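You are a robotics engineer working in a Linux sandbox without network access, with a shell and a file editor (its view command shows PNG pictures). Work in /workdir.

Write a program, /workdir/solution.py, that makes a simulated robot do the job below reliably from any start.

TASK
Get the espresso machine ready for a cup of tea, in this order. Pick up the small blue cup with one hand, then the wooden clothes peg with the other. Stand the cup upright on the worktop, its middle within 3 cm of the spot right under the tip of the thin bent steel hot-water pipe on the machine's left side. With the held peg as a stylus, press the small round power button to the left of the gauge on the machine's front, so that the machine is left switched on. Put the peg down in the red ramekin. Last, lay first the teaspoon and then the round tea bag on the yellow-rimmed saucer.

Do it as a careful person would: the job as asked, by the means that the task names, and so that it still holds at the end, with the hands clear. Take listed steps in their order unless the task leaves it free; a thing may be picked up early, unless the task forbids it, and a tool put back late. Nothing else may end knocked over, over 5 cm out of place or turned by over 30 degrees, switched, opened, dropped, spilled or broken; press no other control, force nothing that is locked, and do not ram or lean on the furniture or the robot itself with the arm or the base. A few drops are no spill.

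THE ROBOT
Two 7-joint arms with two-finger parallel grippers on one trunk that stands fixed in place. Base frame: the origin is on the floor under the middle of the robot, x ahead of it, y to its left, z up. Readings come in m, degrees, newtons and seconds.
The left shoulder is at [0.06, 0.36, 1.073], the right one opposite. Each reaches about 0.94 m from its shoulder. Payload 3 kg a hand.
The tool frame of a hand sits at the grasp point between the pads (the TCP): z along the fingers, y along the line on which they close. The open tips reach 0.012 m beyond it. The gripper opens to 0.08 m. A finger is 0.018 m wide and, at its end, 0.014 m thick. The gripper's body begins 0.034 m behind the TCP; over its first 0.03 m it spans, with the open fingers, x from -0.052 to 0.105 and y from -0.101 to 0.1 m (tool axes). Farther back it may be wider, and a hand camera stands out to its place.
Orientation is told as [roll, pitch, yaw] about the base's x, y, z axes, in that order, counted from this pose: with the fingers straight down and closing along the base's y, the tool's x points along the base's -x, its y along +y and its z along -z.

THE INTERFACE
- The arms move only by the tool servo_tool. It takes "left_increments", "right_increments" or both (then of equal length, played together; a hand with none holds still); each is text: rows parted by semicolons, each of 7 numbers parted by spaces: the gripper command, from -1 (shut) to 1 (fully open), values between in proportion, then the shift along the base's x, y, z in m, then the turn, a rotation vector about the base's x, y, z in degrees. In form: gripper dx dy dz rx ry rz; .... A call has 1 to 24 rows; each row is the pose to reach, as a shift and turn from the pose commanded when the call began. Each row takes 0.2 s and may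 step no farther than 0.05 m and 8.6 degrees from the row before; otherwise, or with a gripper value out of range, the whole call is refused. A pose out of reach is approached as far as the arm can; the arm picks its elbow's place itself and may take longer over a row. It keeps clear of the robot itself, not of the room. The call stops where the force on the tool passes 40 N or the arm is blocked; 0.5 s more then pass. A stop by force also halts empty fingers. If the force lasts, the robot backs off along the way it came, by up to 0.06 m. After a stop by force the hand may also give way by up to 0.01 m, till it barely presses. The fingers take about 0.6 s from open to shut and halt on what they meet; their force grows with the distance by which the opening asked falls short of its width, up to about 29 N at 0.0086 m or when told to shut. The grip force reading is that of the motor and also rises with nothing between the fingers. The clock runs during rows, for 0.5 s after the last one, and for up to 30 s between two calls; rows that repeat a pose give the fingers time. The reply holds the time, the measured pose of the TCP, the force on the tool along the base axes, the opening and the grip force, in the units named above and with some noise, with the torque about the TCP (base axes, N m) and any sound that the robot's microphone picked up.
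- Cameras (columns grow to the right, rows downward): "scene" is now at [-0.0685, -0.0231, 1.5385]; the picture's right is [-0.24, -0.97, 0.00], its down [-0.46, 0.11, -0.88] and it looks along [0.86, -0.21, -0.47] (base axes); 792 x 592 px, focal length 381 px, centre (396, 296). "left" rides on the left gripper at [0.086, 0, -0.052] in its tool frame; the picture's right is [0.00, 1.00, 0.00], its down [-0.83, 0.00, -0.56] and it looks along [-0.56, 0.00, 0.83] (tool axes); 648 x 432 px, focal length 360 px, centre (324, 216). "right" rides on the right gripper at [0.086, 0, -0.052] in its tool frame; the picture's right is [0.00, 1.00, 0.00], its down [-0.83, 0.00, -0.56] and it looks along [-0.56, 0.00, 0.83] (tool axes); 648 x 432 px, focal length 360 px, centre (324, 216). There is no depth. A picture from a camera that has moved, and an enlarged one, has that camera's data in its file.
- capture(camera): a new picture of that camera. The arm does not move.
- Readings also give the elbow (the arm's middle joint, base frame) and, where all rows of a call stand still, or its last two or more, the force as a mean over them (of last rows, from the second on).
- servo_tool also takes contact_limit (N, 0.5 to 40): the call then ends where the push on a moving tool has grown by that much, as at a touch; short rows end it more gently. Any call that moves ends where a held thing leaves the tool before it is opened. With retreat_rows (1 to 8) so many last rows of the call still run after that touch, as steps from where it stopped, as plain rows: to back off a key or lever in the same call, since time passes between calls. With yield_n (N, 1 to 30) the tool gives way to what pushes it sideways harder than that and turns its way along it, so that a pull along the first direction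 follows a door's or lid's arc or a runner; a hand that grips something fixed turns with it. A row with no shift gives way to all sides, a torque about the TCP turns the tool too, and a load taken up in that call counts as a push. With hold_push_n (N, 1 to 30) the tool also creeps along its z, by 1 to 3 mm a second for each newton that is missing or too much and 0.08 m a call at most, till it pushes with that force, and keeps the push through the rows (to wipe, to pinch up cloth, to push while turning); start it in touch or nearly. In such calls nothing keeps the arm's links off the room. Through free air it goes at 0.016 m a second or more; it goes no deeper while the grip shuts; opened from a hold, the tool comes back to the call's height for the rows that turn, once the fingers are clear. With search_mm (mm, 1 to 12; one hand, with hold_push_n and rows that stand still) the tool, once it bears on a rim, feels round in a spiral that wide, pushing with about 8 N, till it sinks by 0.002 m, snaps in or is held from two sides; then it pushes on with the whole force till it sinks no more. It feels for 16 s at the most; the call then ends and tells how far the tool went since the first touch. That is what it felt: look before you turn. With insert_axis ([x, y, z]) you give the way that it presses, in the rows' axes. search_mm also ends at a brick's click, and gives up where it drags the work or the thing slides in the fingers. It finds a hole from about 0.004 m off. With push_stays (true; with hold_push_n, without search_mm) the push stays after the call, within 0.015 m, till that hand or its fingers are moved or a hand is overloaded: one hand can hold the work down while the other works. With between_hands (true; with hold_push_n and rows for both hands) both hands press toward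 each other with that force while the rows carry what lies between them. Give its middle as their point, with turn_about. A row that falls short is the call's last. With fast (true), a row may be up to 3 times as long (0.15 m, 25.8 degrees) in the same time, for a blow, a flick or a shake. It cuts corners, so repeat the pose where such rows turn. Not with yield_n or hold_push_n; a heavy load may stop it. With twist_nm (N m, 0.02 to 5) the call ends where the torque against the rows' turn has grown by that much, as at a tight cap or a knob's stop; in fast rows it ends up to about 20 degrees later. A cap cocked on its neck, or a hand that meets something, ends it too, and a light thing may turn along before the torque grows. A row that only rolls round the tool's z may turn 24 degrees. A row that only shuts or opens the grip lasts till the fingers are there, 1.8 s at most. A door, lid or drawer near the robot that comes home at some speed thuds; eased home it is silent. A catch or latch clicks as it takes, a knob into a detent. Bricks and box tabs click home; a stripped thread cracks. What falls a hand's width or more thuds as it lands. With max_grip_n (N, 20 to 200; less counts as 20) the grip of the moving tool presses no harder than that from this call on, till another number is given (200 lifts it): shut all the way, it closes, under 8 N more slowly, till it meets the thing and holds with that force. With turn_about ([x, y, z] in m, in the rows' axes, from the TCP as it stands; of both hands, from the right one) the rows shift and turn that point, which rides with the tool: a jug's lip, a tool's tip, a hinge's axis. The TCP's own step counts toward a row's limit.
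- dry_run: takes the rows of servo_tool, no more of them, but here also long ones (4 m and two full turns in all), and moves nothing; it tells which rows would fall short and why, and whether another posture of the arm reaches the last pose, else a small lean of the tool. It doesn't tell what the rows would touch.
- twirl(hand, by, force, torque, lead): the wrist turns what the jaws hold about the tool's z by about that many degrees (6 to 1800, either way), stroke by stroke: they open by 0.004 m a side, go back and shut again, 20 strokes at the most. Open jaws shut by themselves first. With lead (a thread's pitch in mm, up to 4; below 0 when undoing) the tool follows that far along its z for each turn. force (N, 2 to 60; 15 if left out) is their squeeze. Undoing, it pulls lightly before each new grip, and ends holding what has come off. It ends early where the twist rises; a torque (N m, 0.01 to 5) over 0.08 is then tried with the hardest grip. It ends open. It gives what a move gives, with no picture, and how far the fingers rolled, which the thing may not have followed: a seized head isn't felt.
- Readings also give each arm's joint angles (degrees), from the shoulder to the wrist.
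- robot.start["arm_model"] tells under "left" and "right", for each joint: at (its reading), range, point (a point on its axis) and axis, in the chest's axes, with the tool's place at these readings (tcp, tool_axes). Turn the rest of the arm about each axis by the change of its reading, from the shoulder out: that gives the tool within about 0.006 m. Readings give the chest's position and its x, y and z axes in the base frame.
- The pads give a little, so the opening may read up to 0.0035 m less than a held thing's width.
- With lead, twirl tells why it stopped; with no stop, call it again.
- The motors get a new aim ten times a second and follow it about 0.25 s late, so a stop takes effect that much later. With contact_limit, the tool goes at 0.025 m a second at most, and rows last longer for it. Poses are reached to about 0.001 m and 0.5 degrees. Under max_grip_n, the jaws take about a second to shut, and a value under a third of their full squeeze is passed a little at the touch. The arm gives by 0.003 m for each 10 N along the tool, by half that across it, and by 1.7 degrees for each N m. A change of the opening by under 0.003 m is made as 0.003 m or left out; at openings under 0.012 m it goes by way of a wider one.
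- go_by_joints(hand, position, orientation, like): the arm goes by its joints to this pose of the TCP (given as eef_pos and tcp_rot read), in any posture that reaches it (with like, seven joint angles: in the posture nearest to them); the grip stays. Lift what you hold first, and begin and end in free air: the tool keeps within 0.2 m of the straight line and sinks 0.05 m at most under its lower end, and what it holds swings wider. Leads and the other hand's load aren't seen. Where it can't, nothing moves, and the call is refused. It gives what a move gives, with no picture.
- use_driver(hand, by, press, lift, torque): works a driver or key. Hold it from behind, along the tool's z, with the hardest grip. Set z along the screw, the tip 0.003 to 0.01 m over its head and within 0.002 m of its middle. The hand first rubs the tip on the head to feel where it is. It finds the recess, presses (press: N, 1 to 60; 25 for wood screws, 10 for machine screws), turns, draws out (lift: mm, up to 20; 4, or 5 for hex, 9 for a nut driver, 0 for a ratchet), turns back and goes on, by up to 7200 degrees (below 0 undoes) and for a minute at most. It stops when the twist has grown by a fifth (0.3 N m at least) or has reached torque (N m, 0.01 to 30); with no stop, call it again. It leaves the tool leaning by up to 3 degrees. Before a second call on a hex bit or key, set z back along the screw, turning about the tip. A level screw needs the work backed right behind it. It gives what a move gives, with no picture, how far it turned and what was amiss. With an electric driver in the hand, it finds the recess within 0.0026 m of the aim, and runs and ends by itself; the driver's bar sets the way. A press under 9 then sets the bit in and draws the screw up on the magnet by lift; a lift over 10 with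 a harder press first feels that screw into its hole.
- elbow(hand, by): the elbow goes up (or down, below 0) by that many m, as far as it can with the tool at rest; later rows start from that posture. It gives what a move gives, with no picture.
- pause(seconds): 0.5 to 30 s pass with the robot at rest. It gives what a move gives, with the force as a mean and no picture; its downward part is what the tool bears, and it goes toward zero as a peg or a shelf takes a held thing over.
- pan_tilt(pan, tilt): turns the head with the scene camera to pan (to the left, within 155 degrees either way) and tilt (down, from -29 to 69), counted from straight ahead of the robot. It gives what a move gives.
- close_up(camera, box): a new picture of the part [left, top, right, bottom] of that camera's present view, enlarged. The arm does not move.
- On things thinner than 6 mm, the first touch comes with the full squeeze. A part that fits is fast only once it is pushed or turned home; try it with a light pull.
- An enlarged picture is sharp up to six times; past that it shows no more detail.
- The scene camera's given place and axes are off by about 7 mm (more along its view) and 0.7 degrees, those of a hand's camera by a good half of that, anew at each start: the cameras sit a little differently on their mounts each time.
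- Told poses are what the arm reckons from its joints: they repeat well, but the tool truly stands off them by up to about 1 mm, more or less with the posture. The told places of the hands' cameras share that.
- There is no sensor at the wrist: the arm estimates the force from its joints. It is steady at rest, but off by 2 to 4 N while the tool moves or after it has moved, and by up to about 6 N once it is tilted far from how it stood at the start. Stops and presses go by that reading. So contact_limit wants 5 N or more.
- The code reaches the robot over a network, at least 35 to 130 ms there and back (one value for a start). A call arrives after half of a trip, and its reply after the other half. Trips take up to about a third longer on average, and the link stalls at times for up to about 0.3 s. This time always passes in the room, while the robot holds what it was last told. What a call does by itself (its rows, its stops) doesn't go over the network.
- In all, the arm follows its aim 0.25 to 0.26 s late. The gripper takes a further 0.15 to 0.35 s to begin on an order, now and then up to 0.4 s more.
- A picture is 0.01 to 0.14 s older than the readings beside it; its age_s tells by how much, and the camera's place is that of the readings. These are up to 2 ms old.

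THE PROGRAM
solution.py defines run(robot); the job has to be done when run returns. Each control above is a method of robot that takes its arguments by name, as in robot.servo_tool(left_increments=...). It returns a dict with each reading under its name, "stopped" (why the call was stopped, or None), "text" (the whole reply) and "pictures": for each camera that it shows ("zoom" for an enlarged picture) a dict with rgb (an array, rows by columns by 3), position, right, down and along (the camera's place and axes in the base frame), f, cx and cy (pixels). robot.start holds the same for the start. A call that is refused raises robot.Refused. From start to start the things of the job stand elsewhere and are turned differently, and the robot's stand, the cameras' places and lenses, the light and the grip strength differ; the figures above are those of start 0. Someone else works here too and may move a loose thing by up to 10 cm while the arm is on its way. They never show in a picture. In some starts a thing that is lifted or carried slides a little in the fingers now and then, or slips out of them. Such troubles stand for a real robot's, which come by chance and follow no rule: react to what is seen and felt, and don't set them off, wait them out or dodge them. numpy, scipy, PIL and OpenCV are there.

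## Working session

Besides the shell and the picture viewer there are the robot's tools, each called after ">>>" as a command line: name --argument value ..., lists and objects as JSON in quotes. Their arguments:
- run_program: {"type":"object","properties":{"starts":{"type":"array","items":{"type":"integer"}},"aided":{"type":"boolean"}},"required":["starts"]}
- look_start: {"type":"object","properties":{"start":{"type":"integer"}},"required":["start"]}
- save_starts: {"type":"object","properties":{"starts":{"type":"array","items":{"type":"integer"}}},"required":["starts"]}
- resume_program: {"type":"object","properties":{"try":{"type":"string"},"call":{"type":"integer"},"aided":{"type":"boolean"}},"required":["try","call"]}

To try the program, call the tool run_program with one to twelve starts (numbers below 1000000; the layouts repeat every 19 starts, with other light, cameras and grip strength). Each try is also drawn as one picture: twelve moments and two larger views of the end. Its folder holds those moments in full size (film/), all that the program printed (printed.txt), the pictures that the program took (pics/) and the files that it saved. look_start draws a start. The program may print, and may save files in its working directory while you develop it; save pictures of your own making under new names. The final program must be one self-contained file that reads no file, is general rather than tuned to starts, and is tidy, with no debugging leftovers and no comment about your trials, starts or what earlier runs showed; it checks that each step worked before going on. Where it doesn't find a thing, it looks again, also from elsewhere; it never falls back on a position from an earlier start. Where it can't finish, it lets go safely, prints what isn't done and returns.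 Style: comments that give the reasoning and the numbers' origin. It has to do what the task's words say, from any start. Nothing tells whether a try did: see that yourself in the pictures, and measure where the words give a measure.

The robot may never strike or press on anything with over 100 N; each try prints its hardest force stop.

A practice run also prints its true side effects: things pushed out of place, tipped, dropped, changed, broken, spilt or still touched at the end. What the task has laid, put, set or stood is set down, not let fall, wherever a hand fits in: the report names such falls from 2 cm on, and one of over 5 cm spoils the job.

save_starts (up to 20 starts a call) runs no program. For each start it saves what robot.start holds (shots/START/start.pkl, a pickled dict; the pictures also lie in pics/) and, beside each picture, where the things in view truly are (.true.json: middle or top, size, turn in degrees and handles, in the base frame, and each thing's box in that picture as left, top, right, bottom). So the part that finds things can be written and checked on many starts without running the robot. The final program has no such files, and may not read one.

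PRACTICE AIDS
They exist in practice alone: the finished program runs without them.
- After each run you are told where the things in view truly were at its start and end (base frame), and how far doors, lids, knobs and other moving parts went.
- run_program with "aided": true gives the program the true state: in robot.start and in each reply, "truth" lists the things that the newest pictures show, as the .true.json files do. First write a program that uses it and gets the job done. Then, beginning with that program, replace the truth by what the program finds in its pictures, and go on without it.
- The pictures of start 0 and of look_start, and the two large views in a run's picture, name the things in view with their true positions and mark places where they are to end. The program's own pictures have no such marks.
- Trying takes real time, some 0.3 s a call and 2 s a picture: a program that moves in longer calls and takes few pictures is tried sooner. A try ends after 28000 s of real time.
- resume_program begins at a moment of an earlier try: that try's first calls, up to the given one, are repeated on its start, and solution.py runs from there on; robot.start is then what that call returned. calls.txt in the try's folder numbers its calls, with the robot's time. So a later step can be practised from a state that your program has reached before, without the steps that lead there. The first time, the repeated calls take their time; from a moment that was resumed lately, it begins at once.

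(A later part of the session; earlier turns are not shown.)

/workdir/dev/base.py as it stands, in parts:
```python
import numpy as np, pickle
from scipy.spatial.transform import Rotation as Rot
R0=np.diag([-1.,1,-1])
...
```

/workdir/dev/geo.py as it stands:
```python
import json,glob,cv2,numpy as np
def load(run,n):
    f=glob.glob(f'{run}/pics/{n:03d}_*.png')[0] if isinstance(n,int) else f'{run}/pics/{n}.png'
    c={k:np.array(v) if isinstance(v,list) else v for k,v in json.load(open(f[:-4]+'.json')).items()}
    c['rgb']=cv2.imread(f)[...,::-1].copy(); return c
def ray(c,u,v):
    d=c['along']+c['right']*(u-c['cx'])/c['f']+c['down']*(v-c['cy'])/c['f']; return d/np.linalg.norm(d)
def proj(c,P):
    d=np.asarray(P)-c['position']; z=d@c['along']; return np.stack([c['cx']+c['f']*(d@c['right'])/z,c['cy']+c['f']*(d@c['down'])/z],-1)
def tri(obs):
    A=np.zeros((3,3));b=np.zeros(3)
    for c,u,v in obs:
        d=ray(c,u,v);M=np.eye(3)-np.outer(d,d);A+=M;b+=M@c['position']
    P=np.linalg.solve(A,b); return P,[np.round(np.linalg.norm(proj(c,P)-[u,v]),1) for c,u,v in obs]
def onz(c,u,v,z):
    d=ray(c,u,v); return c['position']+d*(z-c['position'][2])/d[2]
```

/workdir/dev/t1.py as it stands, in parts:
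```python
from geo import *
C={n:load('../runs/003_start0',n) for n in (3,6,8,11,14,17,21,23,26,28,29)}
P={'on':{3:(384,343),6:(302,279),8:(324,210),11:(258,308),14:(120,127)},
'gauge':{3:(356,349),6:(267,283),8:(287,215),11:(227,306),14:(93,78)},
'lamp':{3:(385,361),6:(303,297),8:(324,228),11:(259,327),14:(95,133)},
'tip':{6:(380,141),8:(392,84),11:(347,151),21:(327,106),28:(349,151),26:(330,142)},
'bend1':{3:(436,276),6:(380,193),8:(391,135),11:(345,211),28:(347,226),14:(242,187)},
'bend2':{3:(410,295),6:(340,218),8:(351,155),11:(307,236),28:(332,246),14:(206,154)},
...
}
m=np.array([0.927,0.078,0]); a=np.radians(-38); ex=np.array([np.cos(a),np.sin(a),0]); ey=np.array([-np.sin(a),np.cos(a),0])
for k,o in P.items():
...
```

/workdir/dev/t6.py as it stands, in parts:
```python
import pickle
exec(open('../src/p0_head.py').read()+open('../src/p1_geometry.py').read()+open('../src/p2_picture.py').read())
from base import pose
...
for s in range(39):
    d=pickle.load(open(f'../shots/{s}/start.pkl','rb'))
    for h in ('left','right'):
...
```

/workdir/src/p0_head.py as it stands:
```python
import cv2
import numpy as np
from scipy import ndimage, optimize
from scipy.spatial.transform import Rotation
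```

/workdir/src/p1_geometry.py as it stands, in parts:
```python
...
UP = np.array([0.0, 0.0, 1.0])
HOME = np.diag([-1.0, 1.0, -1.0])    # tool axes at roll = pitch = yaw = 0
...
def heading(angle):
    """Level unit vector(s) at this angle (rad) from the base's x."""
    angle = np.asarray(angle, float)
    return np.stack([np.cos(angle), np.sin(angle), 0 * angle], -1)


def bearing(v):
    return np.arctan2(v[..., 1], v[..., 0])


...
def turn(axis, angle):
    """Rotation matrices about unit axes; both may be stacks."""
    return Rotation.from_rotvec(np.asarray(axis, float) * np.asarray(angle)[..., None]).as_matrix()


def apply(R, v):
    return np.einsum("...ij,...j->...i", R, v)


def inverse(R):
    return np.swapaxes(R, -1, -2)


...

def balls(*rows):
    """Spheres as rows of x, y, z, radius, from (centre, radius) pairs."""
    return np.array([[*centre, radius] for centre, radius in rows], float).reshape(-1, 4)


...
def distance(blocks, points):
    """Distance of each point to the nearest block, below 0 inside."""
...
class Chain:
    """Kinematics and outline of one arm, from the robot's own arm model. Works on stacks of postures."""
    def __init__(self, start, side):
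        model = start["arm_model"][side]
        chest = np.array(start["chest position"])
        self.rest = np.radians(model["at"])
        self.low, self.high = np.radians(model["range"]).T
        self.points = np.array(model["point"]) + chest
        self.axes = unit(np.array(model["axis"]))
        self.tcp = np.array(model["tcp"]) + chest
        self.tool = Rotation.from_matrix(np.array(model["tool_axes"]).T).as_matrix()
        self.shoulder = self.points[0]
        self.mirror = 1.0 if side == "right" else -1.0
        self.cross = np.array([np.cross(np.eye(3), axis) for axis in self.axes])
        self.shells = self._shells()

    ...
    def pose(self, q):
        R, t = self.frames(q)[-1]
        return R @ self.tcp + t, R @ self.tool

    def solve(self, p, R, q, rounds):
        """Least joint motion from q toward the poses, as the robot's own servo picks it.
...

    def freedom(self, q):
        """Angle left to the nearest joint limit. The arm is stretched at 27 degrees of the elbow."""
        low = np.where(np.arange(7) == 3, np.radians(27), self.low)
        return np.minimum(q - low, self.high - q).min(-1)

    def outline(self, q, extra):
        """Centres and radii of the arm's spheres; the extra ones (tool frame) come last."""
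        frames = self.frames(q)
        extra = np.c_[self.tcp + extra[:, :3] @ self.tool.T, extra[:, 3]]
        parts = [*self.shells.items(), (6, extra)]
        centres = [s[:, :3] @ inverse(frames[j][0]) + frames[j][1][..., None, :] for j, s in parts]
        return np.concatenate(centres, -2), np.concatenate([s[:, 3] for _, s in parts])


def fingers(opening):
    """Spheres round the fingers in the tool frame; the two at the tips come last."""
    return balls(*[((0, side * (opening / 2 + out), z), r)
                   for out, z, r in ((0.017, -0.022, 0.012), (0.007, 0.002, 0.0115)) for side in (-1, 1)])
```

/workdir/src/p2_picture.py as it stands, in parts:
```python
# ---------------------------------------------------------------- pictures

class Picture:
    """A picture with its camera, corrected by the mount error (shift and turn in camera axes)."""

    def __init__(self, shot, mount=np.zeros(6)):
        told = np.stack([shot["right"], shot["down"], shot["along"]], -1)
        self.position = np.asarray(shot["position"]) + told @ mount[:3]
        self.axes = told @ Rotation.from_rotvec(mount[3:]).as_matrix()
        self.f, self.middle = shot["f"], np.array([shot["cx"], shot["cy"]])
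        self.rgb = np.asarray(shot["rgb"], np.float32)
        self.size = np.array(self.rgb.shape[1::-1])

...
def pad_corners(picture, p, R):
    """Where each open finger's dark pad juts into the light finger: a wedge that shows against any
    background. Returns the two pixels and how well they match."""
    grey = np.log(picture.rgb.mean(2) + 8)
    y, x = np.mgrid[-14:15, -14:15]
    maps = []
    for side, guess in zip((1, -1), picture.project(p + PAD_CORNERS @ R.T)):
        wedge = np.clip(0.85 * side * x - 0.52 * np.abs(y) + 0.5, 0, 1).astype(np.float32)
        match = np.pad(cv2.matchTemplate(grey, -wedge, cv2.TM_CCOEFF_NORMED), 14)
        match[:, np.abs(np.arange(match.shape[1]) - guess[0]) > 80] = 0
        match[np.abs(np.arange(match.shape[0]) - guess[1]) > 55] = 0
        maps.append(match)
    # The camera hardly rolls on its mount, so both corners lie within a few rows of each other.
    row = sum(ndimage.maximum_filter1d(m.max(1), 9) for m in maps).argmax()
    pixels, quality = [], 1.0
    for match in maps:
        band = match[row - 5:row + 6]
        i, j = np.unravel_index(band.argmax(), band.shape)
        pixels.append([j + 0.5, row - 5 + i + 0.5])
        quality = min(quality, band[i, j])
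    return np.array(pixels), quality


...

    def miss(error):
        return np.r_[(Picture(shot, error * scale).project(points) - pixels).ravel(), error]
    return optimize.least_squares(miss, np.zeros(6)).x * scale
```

View /workdir/dev/m1.png

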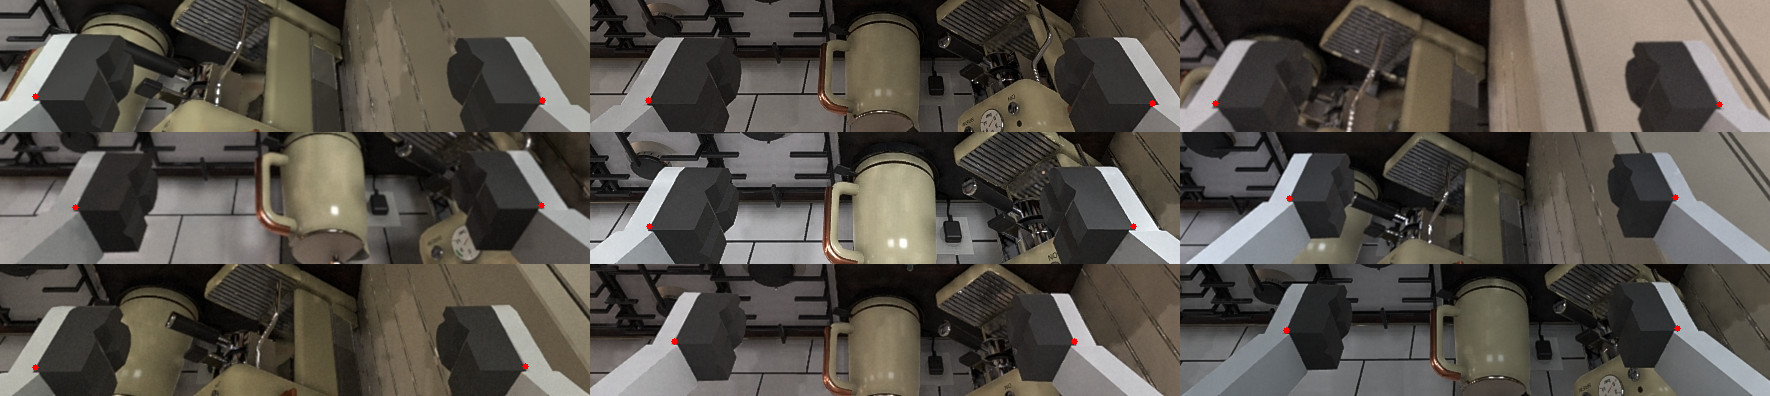

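```bash
cd /workdir/dev; python3 - <<'E'
import re
s=open('../src/p2_picture.py').read()
s=s.replace("guess[0]) > 55]","guess[0]) > 80]")
s=s.replace('''def mount_error(shot, points, pixels, shift, tilt):
    """The likeliest mount error that puts known points at their pixels; shift (m) and tilt (rad)
    are the errors to be expected."""
    scale = np.repeat([shift, tilt], 3)
''','''def mount_error(shot, points, pixels, scale):
    """The likeliest mount error that puts known points at their pixels, given its usual size."""
''')
s=s.replace('np.zeros(6), loss="soft_l1", f_scale=3)','np.zeros(6))')
open('../src/p2_picture.py','w').write(s)
E
cat > t8.py <<'E'
import pickle
exec(open('../src/p0_head.py').read()+open('../src/p1_geometry.py').read()+open('../src/p2_picture.py').read())
from base import pose
import geo
PAD_CORNERS=np.array([[0.009,-0.0495,-0.0042],[0.009,0.0495,-0.0042]])
SC=np.array([0.0022,0.0022,0.005,0.004,0.004,0.004])
def mounts(s):
    d=pickle.load(open(f'../shots/{s}/start.pkl','rb')); M={}
    for h in ('left','right'):
        p,R=pose(d,h); px,ql=pad_corners(Picture(d['pictures'][h]),p,R); M[h]=mount_error(d['pictures'][h],p+PAD_CORNERS@R.T,px,SC)
    return M
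M=mounts(0); print(M)
C={}
for n in (3,6,8,11,14,17,21,23,26,28):
    c=geo.load('../runs/003_start0',n); P=Picture(c,M['left' if n>24 else 'right']); c.update(position=P.position,right=P.axes[:,0],down=P.axes[:,1],along=P.axes[:,2]); C[n]=c
src=open('t1.py').read(); exec(src[src.index("P={"):src.index("m=np.array")])
m=np.array([0.8575,-0.05,0]); a=np.radians(-38); ex=heading(a); ey=heading(a+np.pi/2)
for k,o in P.items():
    p,e=geo.tri([(C[n],*uv) for n,uv in o.items()]); print(k,p.round(4),'M',np.round([(p-m)@ex,(p-m)@ey],4),np.array(e))
# rectified front panel from view 8, side views of things
def rect(c,o,eu,ev,w,h,res):
    u,v=np.meshgrid(np.arange(-w,w,res),np.arange(h,-h,-res)); px=geo.proj(c,o+u[...,None]*eu+v[...,None]*ev).astype(np.float32)-0.5
    im=cv2.remap(c['rgb'][...,::-1],px[...,0],px[...,1],cv2.INTER_CUBIC); im=(255*(im/255.)**0.7).astype(np.uint8)
    for x in np.arange(-round(w,2),w,0.01):
        for y in np.arange(-round(h,2),h,0.01): cv2.circle(im,(int((x+w)/res),int((h-y)/res)),2 if abs(x)+abs(y)<1e-6 else 1,(0,0,255),-1)
    return im
a=[rect(C[n],m+UP*1.203+ey*0.003,ex,UP,0.1,0.06,0.0002) for n in (8,14)]
cv2.imwrite('m1.png',np.hstack(a))
E
python3 t8.py
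```

```text
{'left': array([ 0.00307075,  0.00024601, -0.0058341 , -0.00020629,  0.00053196,
       -0.00189144]), 'right': array([ 0.00036505,  0.00226546, -0.00719402, -0.00083844,  0.00172948,
        0.004064  ])}
on [ 0.8278 -0.0193  1.2   ] M [-0.0423  0.0059] [1.9 1.1 1.  0.9 5.2]
gauge [ 0.8637 -0.0466  1.2053] M [0.0028 0.0065] [1.6 0.7 1.2 0.7 6.2]
lamp [ 0.8305 -0.0172  1.2211] M [-0.0415  0.0092] [0.5 2.  1.  0.7 3.6]
tip [0.7852 0.0615 1.0452] M [-0.1256  0.0433] [ 4.1  3.8  2.9  3.5  2.9 11.2]
bend1 [0.7871 0.0594 1.1048] M [-0.1229  0.0429] [2.6 3.  0.6 2.9 8.5 0.9]
bend2 [0.8287 0.0341 1.1287] M [-0.0745  0.0486] [2.7 0.8 1.4 0.7 6.  1.3]
pf [ 0.8149 -0.1085  1.0899] M [ 0.0025 -0.0723] [1.8 2.5 1.2 2.4 1.8]
lever [ 0.8541 -0.0822  1.1267] M [ 0.0171 -0.0275] [1.  2.4 2.  0.8]
trayFL [0.8074 0.0024 0.9521] M [-0.0717  0.0105] [1.  0.8 2.  0.9]
trayFR [ 0.9401 -0.09    0.9426] M [0.0897 0.0193] [10.9  5.   3.8  7. ]
knob [ 1.0195 -0.1998  1.1548] M [ 0.2199 -0.0183] [2.1 1.  0.9 1.7 1.3 0.6]
dial [0.8329 0.0814 1.1996] M [-0.1003  0.0884] [0.2 1.9 1.8 1.2 0.5 1.4]
lidFL [8.2510e-01 2.0000e-04 1.2462e+00] M [-0.0564  0.0196] [13.2  5.1  6.1  6.3]
```

View /workdir/dev/m1.png

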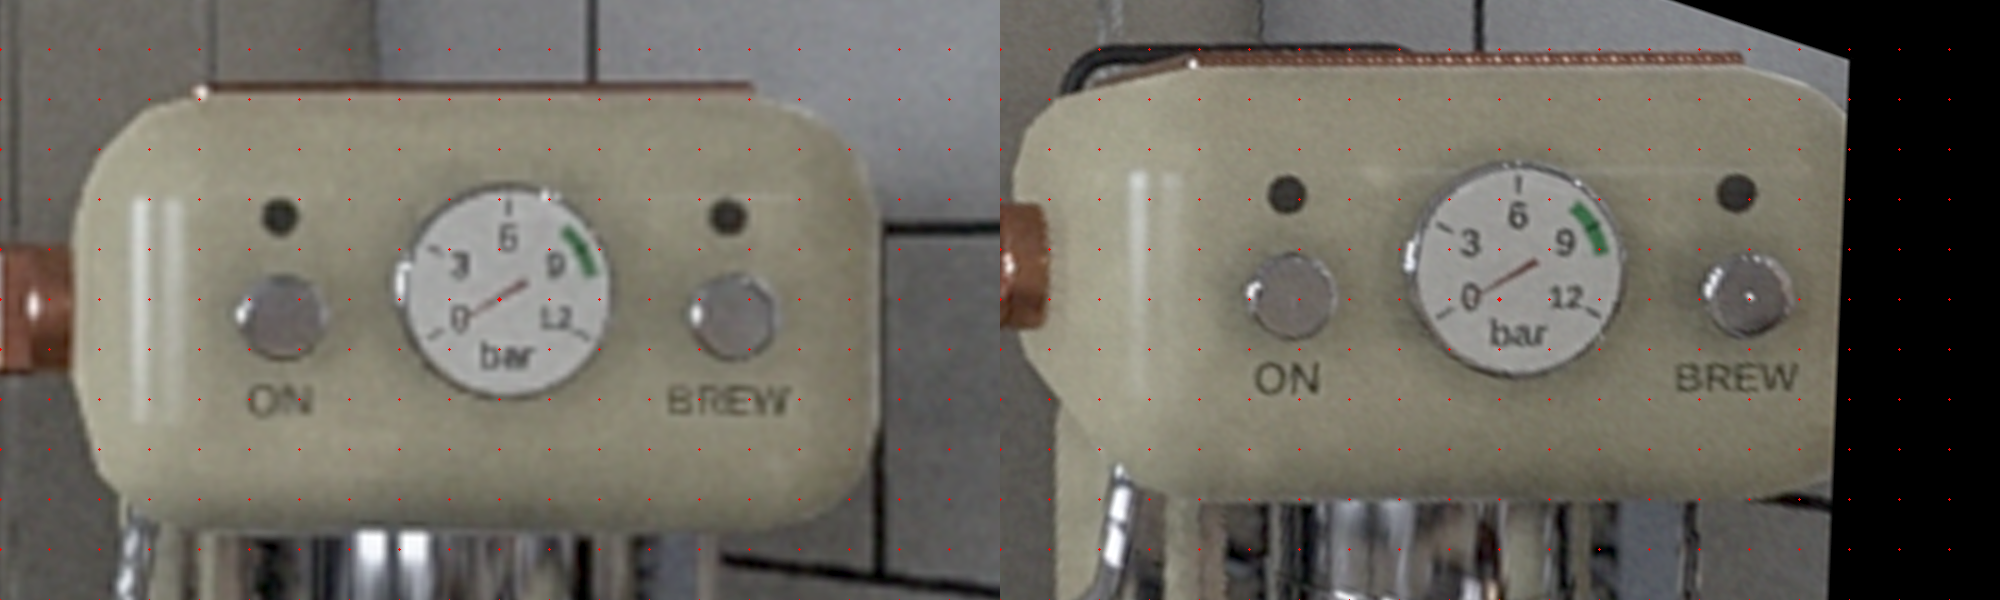

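```bash
cd /workdir; cat > src/p0_head.py <<'E'
"""Get the espresso machine ready for a cup of tea.

The right hand takes the cup, the spoon and the tea bag, the left hand the peg. Everything is
found with the hand cameras, and looked at again from close by just before it is touched. The
things stand at the end of the arms' reach, in a corner beside a tall cabinet, so every grasp,
view and way is searched for with a model of the arms and of what was seen.
"""
from collections import namedtuple

import cv2
import numpy as np
from scipy import ndimage, optimize
from scipy.spatial.transform import Rotation

# Lengths are in m. The sizes of the things were measured in pictures of them.
WORKTOP = 0.92
WALL_UNITS = 1.62                     # underside of the cupboards over the worktop
CUP_RADIUS, CUP_HEIGHT, CUP_HANDLE = 0.029, 0.058, 0.064   # the handle's end, from the axis
RAMEKIN_RADIUS, RAMEKIN_HEIGHT = 0.042, 0.045
RAMEKIN_FLOOR, RAMEKIN_FLOOR_RADIUS = 0.006, 0.031
SAUCER_RADIUS, SAUCER_HEIGHT = 0.07, 0.019
PEG_HALF, PEG_RADIUS = 0.051, 0.0065
SPOON_HALF = 0.07
BAG_RADIUS = 0.022

# The machine's frame: the origin lies midway between the faces of its two buttons, x runs to the
# right along its front, y into it and z up.
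PANEL_HEIGHT = WORKTOP + 0.283
BUTTON = np.array([-0.045, 0.0, 0.0])
LAMP = np.array([-0.045, 0.005, 0.02])
PIPE_TIP = np.array([-0.135, 0.042, -0.16])

# Tool frame: the hand camera's nominal place and axes, and the corners of the open fingers' pads.
CAMERA_AT = np.array([0.086, 0.0, -0.052])
CAMERA_AXES = np.array([[0.0, -0.827, -0.562], [1.0, 0.0, 0.0], [0.0, -0.562, 0.827]])
PAD_CORNERS = np.array([[0.009, -0.0495, -0.0042], [0.009, 0.0495, -0.0042]])
MOUNT_ERROR = np.array([0.0022, 0.0022, 0.005, 0.005, 0.005, 0.005])   # its usual size, m and rad
FULL_OPENING = 0.08


class Setback(Exception):
    """Something went wrong that another try may mend."""


E
python3 - <<'E'
s=open('/workdir/src/p1_geometry.py').read()
a=s.index("    def freedom(self, q):"); b=s.index("def fingers(opening)")
s=s[:a]+'''    def freedom(self, q):
        """Angle left to the nearest joint limit."""
        return np.minimum(q - self.low, self.high - q).min(-1)

    def outline(self, q, extra):
        """Centres and radii of the arm's spheres; the extra ones (tool frame) come last."""
        frames = self.frames(q)
        parts = [(j, shell[:, :3]) for j, shell in self.shells.items()]
        parts.append((6, self.tcp + extra[..., :3] @ self.tool.T))
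        centres = [c @ inverse(frames[j][0]) + frames[j][1][:, None] for j, c in parts]
        radii = [s[:, 3] for s in (*self.shells.values(), extra.reshape(-1, *extra.shape[-2:])[0])]
        return np.concatenate(centres, 1), np.concatenate(radii)

    def guesses(self, p, rng):
        """Random postures, elbow up, that point the arm toward the places p."""
        n = len(p)
        q = rng.uniform(self.low, self.high, (n, 7))
        q[:, 1:4] = rng.uniform([-0.5, -1.6, 0.8], [0.8, 1.6, 2.0], (n, 3))
        q[:, 0] = self.mirror * bearing(p - self.shoulder) - 0.6 * q[:, 2]
        q[:, 5] = rng.uniform(0, 1.6, n)
        return q


'''+s[b:]
s=s.replace('''        self.low, self.high = np.radians(model["range"]).T
''','''        # Narrower than the joints' ranges: the elbow stays up, is stretched at 27 degrees, and the
        # hand doesn't fold back on the arm.
        low, high = np.array(model["range"]).T
        self.low = np.radians(np.maximum(low, [-120, -88, -360, 27, -360, -360, -360]))
        self.high = np.radians(np.minimum(high, [120, 88, 360, 156, 360, 160, 360]))
''')
s=s.replace('''def balls(*rows):''','''def placed(pose, points):
    """Points given in a frame (origin, axes), or in a stack of frames, in the frame's parent."""
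    origin, axes = pose
    return origin[..., None, :] + points @ inverse(axes)


def compose(outer, inner):
    return outer[0] + apply(outer[1], inner[0]), outer[1] @ inner[1]


def undo(pose):
    return -apply(inverse(pose[1]), pose[0]), inverse(pose[1])


def level_pose(place, yaw):
    return np.asarray(place, float), turn(UP, yaw)


def between(start, end, step=0.025):
    """Poses along the straight way from start to end (stacks alike), the last one included."""
    spin = Rotation.from_matrix(end[1] @ inverse(start[1])).as_rotvec()
    length = max(np.linalg.norm(end[0] - start[0], axis=-1).max(), 0.2 * np.linalg.norm(spin, axis=-1).max())
    count = int(length / step) + 1
    return [(start[0] + (end[0] - start[0]) * k / count, turn(spin, k / count) @ start[1])
            for k in range(1, count + 1)]


def balls(*rows):''')
open('/workdir/src/p1_geometry.py','w').write(s)
E
cat > src/p4_arm.py <<'E'
# ---------------------------------------------------------------- the arms

# Spheres round each thing that is carried, in its own frame: x runs toward the cup's handle, the
# peg's head and the spoon's bowl; the origin is on the peg's axis and under the other things.
SHAPES = {
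    "cup": balls(*[((*0.016 * heading(a)[:2], z), 0.015) for a in np.arange(6) * np.pi / 3 for z in (0.015, 0.043)],
                 ((0.04, 0, 0.033), 0.014), ((CUP_HANDLE - 0.011, 0, 0.035), 0.012)),
    "peg": balls(*[((x, 0, 0), 0.008) for x in np.linspace(-0.044, 0.044, 8)]),
    "spoon": balls(*[((x, 0, 0.007), 0.007) for x in np.linspace(-0.064, 0.064, 9)],
                   ((0.047, 0.008, 0.007), 0.007), ((0.047, -0.008, 0.007), 0.007)),
    "tea bag": balls(*[((*0.015 * heading(a)[:2], 0.006), 0.008) for a in np.arange(6) * np.pi / 3]),
}


def loaded(opening, name, hold):
    """Spheres round the fingers and round a thing that has the pose hold in the tool frame."""
    shape = SHAPES[name]
    centres = placed(hold, shape[:, :3])
    load = np.concatenate([centres, np.broadcast_to(shape[:, 3:], (*centres.shape[:-1], 1))], -1)
    own = fingers(opening)
    return np.concatenate([np.broadcast_to(own, (*load.shape[:-2], *own.shape)), load], -2)


class Rig:
    """The robot and its newest readings."""

    def __init__(self, robot):
        self.robot, self.readings = robot, robot.start

    def call(self, control, **arguments):
        try:
            reply = getattr(self.robot, control)(**arguments)
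        except self.robot.Refused as refusal:
            raise Setback(f"{control} was refused: {refusal}") from refusal
        if "left_eef_pos" in reply:
            self.readings = reply
        return reply


class Arm:
    """One arm: its moves, its gripper and what that holds."""

    def __init__(self, rig, side):
        self.rig, self.side = rig, side
        self.chain = Chain(rig.readings, side)
        self.mount = np.zeros(6)
        self.asked = FULL_OPENING
        self.load = self.hold = None

    @property
    def q(self):
        return np.radians(self.rig.readings[self.side + "_joint angles"])

    @property
    def opening(self):
        return self.rig.readings[self.side + "_opening"]

    @property
    def pose(self):
        readings = self.rig.readings
        axes = Rotation.from_euler("xyz", readings[self.side + "_tcp_rot"], degrees=True).as_matrix()
        return np.array(readings[self.side + "_eef_pos"]), axes @ HOME

    def extra(self):
        """Spheres round the fingers and their load, in the tool frame."""
        return loaded(self.opening, self.load, self.hold) if self.load else fingers(self.opening)

    def spheres(self, q=None):
        return self.chain.outline(np.atleast_2d(self.q if q is None else q), self.extra())

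    def servo(self, steps, **options):
        """Plays rows of (shift, turn in degrees); returns why they were stopped, or None."""
        grip = 2 * self.asked / FULL_OPENING - 1
        rows = "; ".join(" ".join(f"{v:.5f}" for v in (grip, *step)) for step in steps)
        return self.rig.call("servo_tool", **{self.side + "_increments": rows}, **options)["stopped"]

    def line(self, pose, step=0.025, **options):
        """Goes straight to a pose by at most step in each row of 0.2 s."""
        p, R = self.pose
        whole = np.r_[pose[0] - p, Rotation.from_matrix(pose[1] @ R.T).as_rotvec(degrees=True)]
        count = min(24, int(max(np.linalg.norm(whole[:3]) / step, np.linalg.norm(whole[3:]) / 5)) + 1)
        return self.servo(np.arange(1, count + 1)[:, None] / count * whole, **options)

    def hop(self, q):
        """Goes to a posture along a straight line in the joint angles."""
        p, R = self.chain.pose(q)
        angles = Rotation.from_matrix(R @ HOME).as_euler("xyz", degrees=True)
        return self.rig.call("go_by_joints", hand=self.side, position=p.tolist(), orientation=angles.tolist(),
                             like=np.degrees(q).tolist())["stopped"]

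    def grip(self, opening):
        """Sets the opening and waits: the fingers begin up to 0.75 s late and take up to 0.6 s."""
        if abs(opening - self.asked) > 0.001:
            self.asked = opening
            self.servo(np.zeros((4, 6)))
E
cat > src/p5_plan.py <<'E'
# ---------------------------------------------------------------- planning

# A straight-line motion, told backward: the pose at which the work is done, then the poses on the
# way out. extra: spheres in the tool frame. The last `free` of them may touch the obstacles named
# in `near`; the rest of the arm may come close to those.
Leg = namedtuple("Leg", "poses extra near free", defaults=((), 0))
Plan = namedtuple("Plan", "poses postures leg choice")

LEVERS = np.array([0.7, 0.7, 0.45, 0.55, 0.25, 0.25, 0.13])   # m that the arm sweeps per rad of a joint
LEAST_GAP = 0.003                                              # poses are reached to about 1 mm


class Space:
    """What one arm has to keep clear of: named lists of blocks, and the other arm's spheres."""

    def __init__(self, chain, blocks, spheres=None):
        self.chain, self.blocks, self.spheres = chain, blocks, spheres

    def gap(self, q, extra, near=(), free=0):
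        """The least distance to anything, for each posture."""
        centres, radii = self.chain.outline(q, extra)
        hard = [b for name, blocks in self.blocks.items() if name not in near for b in blocks]
        gap = (distance(hard, centres) - radii).min(1)
        if near:
            # The places of these are known best, so a gap to them counts double.
            soft, kept = [b for name in near for b in self.blocks.get(name, [])], len(radii) - free
            gap = np.minimum(gap, 2 * (distance(soft, centres[:, :kept]) - radii[:kept]).min(1))
        if self.spheres is not None:
            gap = np.minimum(gap, self.gap_to_other(centres, radii))
        own = np.linalg.norm(centres[:, -1] - self.chain.shoulder, axis=-1) - 0.25
        return np.minimum(gap, own)

    def gap_to_other(self, centres, radii):
        """The arms keep 0.015 m more apart, or the robot's own guard would bend their way."""
        others, sizes = self.spheres[0].reshape(-1, 3), np.resize(self.spheres[1], self.spheres[0].shape[:2]).ravel()
        gaps = np.full(centres.shape[:2], 9.0)
        for size in np.unique(np.ceil(sizes / 0.015)):
            group = np.ceil(sizes / 0.015) == size
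            found = cKDTree(others[group]).query(centres, distance_upper_bound=0.22)[0]
            gaps = np.minimum(gaps, found - sizes[group].max())
        return (gaps - radii).min(1) - 0.015

    def follow(self, q, leg):
        """Follows a leg from the postures q at its first pose. Returns the postures at its poses,
        and on the whole way the least gap, the least joint freedom and the greatest miss."""
        postures, gap, freedom, miss = [q], self.gap(q, *leg[1:]), self.chain.freedom(q), 0
        for start, end in zip(leg.poses, leg.poses[1:]):
            for pose in between(start, end):
                q, off = self.chain.solve(*pose, q, 3)
                gap = np.minimum(gap, self.gap(q, *leg[1:]))
                freedom, miss = np.minimum(freedom, self.chain.freedom(q)), np.maximum(miss, off)
            postures.append(q)
        return np.stack(postures, 1), gap, freedom, miss


def subset(leg, rows):
    """The chosen candidates of a leg."""
    extra = leg.extra[rows] if leg.extra.ndim == 3 else leg.extra
    return leg._replace(poses=[(p[rows], R[rows]) for p, R in leg.poses], extra=extra)


def dislike(margin, scale):
    """1 at no margin, fading over scale; below that it grows steadily."""
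    return np.exp(-np.maximum(margin, 0) / scale) + np.maximum(-margin, 0) / scale


def search(space, now, propose, bounds, rng, least=LEAST_GAP, crowd=1600):
    """Evolves a crowd of choices and postures toward the roomiest, cheapest motion.
    propose(*choices) gives a list of legs and a cost. The first leg is the one to be done now, from
    the posture now; the others only have to be possible afterward. Returns a Plan, or None."""
    chain, (low, high) = space.chain, np.array(bounds, float).T
    choice, seeds, best = rng.uniform(low, high, (crowd, len(low))), None, None
    for spread in (0.2, 0.12, 0.06, 0.03, None):
        legs, cost = propose(*choice.T)
        cost, good = cost + np.zeros(len(choice)), np.ones(len(choice), bool)
        if seeds is None:
            seeds = [chain.guesses(leg.poses[0][0], rng) for leg in legs]
            seeds[0][::5] = now
        for k, leg in enumerate(legs):
            seeds[k], off = chain.solve(*leg.poses[0], seeds[k], 16)
            rows = np.flatnonzero(off < 0.002)
            burden, fits = 8 + 100 * off, np.zeros(len(choice), bool)
            if len(rows):
                postures, gap, freedom, miss = space.follow(seeds[k][rows], subset(leg, rows))
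                miss = np.maximum(miss, off[rows])
                fits[rows] = (gap > least) & (freedom > np.radians(2)) & (miss < 0.0007)
                burden[rows] = (dislike(gap - least, 0.008) + dislike(freedom, np.radians(6))
                                + 300 * miss + ~fits[rows])
                if k == 0:
                    burden[rows] += 0.2 * np.linalg.norm((postures[:, -1] - now) * LEVERS, axis=1)
                    ways = dict(zip(rows, postures))
            cost, good = cost + burden, good & fits
        if good.any():
            i = np.flatnonzero(good)[cost[good].argmin()]
            if best is None or cost[i] < best[0]:
                leg = subset(legs[0], i)
                best = cost[i], Plan(leg.poses, ways[i], leg, choice[i].copy())
        if spread:
            # Children of the best 40; some draw a choice or a leg's posture quite anew.
            parents = np.resize(np.argsort(cost)[:40], crowd // 3)
            child = (np.arange(len(parents)) >= 40)[:, None]
            shape = (len(parents), len(low))
            choice = np.clip(choice[parents] + child * spread * (high - low) * rng.normal(size=shape) / 2, low, high)
            choice = np.where(child & (rng.random(shape) < spread / 2), rng.uniform(low, high, shape), choice)
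            for k, leg in enumerate(legs):
                kin = seeds[k][parents] + child * 2 * spread * rng.normal(size=(len(parents), 7))
                anew = child & (rng.random((len(parents), 1)) < spread)
                seeds[k] = np.where(anew, chain.guesses(leg.poses[0][0][parents], rng), kin)
    return best and best[1]


def route(space, start, goal, extra, risk, rng):
    """Postures that lead from start to goal, straight or by one or two others; None if there are
    none. risk(q) prices carrying the load there."""
    chain = space.chain
    least = min(0.01, *(space.gap(np.array([start, goal]), extra) - 0.002))

    def price(a, b, step):
        a, b = np.broadcast_arrays(np.atleast_2d(a), b)
        length = np.linalg.norm((b - a) * LEVERS, axis=1)
        counts = (length / step).astype(int) + 2
        way = np.repeat(np.arange(len(a)), counts)
        share = np.concatenate([np.linspace(0, 1, n) for n in counts])
        q = a[way] + share[:, None] * (b - a)[way]
        gap = space.gap(q, extra)
        toll = np.where(gap < least, np.inf, 1 + 25 * dislike(gap, 0.01) + risk(q))
        return np.bincount(way, toll) * (length + 0.01) / counts, gap.min()

    direct, gap = price(start, goal, 0.008)
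    if gap > 0.03 and not risk(np.array([start])).any():
        return [goal]
    ways = [(direct[0], [goal])]
    for reach in (1.0, 2.0, 2.5):
        # Detours: the postures on the straight way, moved about at random, mostly up and back.
        vias = start + rng.random((300, 1)) * (goal - start)
        p, R = chain.pose(vias)
        size = reach * rng.random((300, 1))
        p = p + size * rng.normal([-0.05, 0, 0.04], 0.06, (300, 3))
        R = turn(size * rng.normal(0, 0.2, (300, 3)), 1.0) @ R
        vias = chain.solve(p, R, vias + size * rng.normal(0, 0.2, (300, 7)), 5)[0]
        vias = vias[(space.gap(vias, extra) > max(least, 0.01)) & (chain.freedom(vias) > np.radians(5))][:90]
        if len(vias):
            out, home = price(start, vias, 0.03)[0], price(vias, goal, 0.03)[0]
            first, second = (i.ravel() for i in np.meshgrid(np.argsort(out)[:7], np.argsort(home)[:7]))
            double = out[first] + price(vias[first], vias[second], 0.03)[0] + home[second]
            drafts = [[vias[i], goal] for i in np.argsort(out + home)[:3]]
            drafts += [[vias[first[i]], vias[second[i]], goal] for i in np.argsort(double)[:3]]
            ways += [(price(np.array([start, *d[:-1]]), np.array(d), 0.008)[0].sum() + 0.1 * len(d), d) for d in drafts]
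        cost, way = min(ways, key=lambda w: w[0])
        if np.isfinite(cost):
            return way
    return None


def hops(chain, start, goal):
    """Cuts a way into hops that go_by_joints takes as they are: it wants the tool within 0.2 m of
    the straight line and at most 0.05 m under its lower end. Half of that is used here."""
    p = chain.pose(start + np.linspace(0, 1, 9)[:, None] * (goal - start))[0]
    stray = np.linalg.norm(p - np.linspace(p[0], p[-1], 9), axis=1).max()
    sag = min(p[0, 2], p[-1, 2]) - p[:, 2].min()
    if stray < 0.08 and sag < 0.025 and np.abs(goal - start).max() < np.radians(100):
        return [goal]
    middle = (start + goal) / 2
    return hops(chain, start, middle) + hops(chain, middle, goal)
E
sed -i 's/^from scipy.spatial.transform import Rotation/from scipy.spatial import cKDTree\nfrom scipy.spatial.transform import Rotation/' src/p0_head.py
```

```text
(no output)
```

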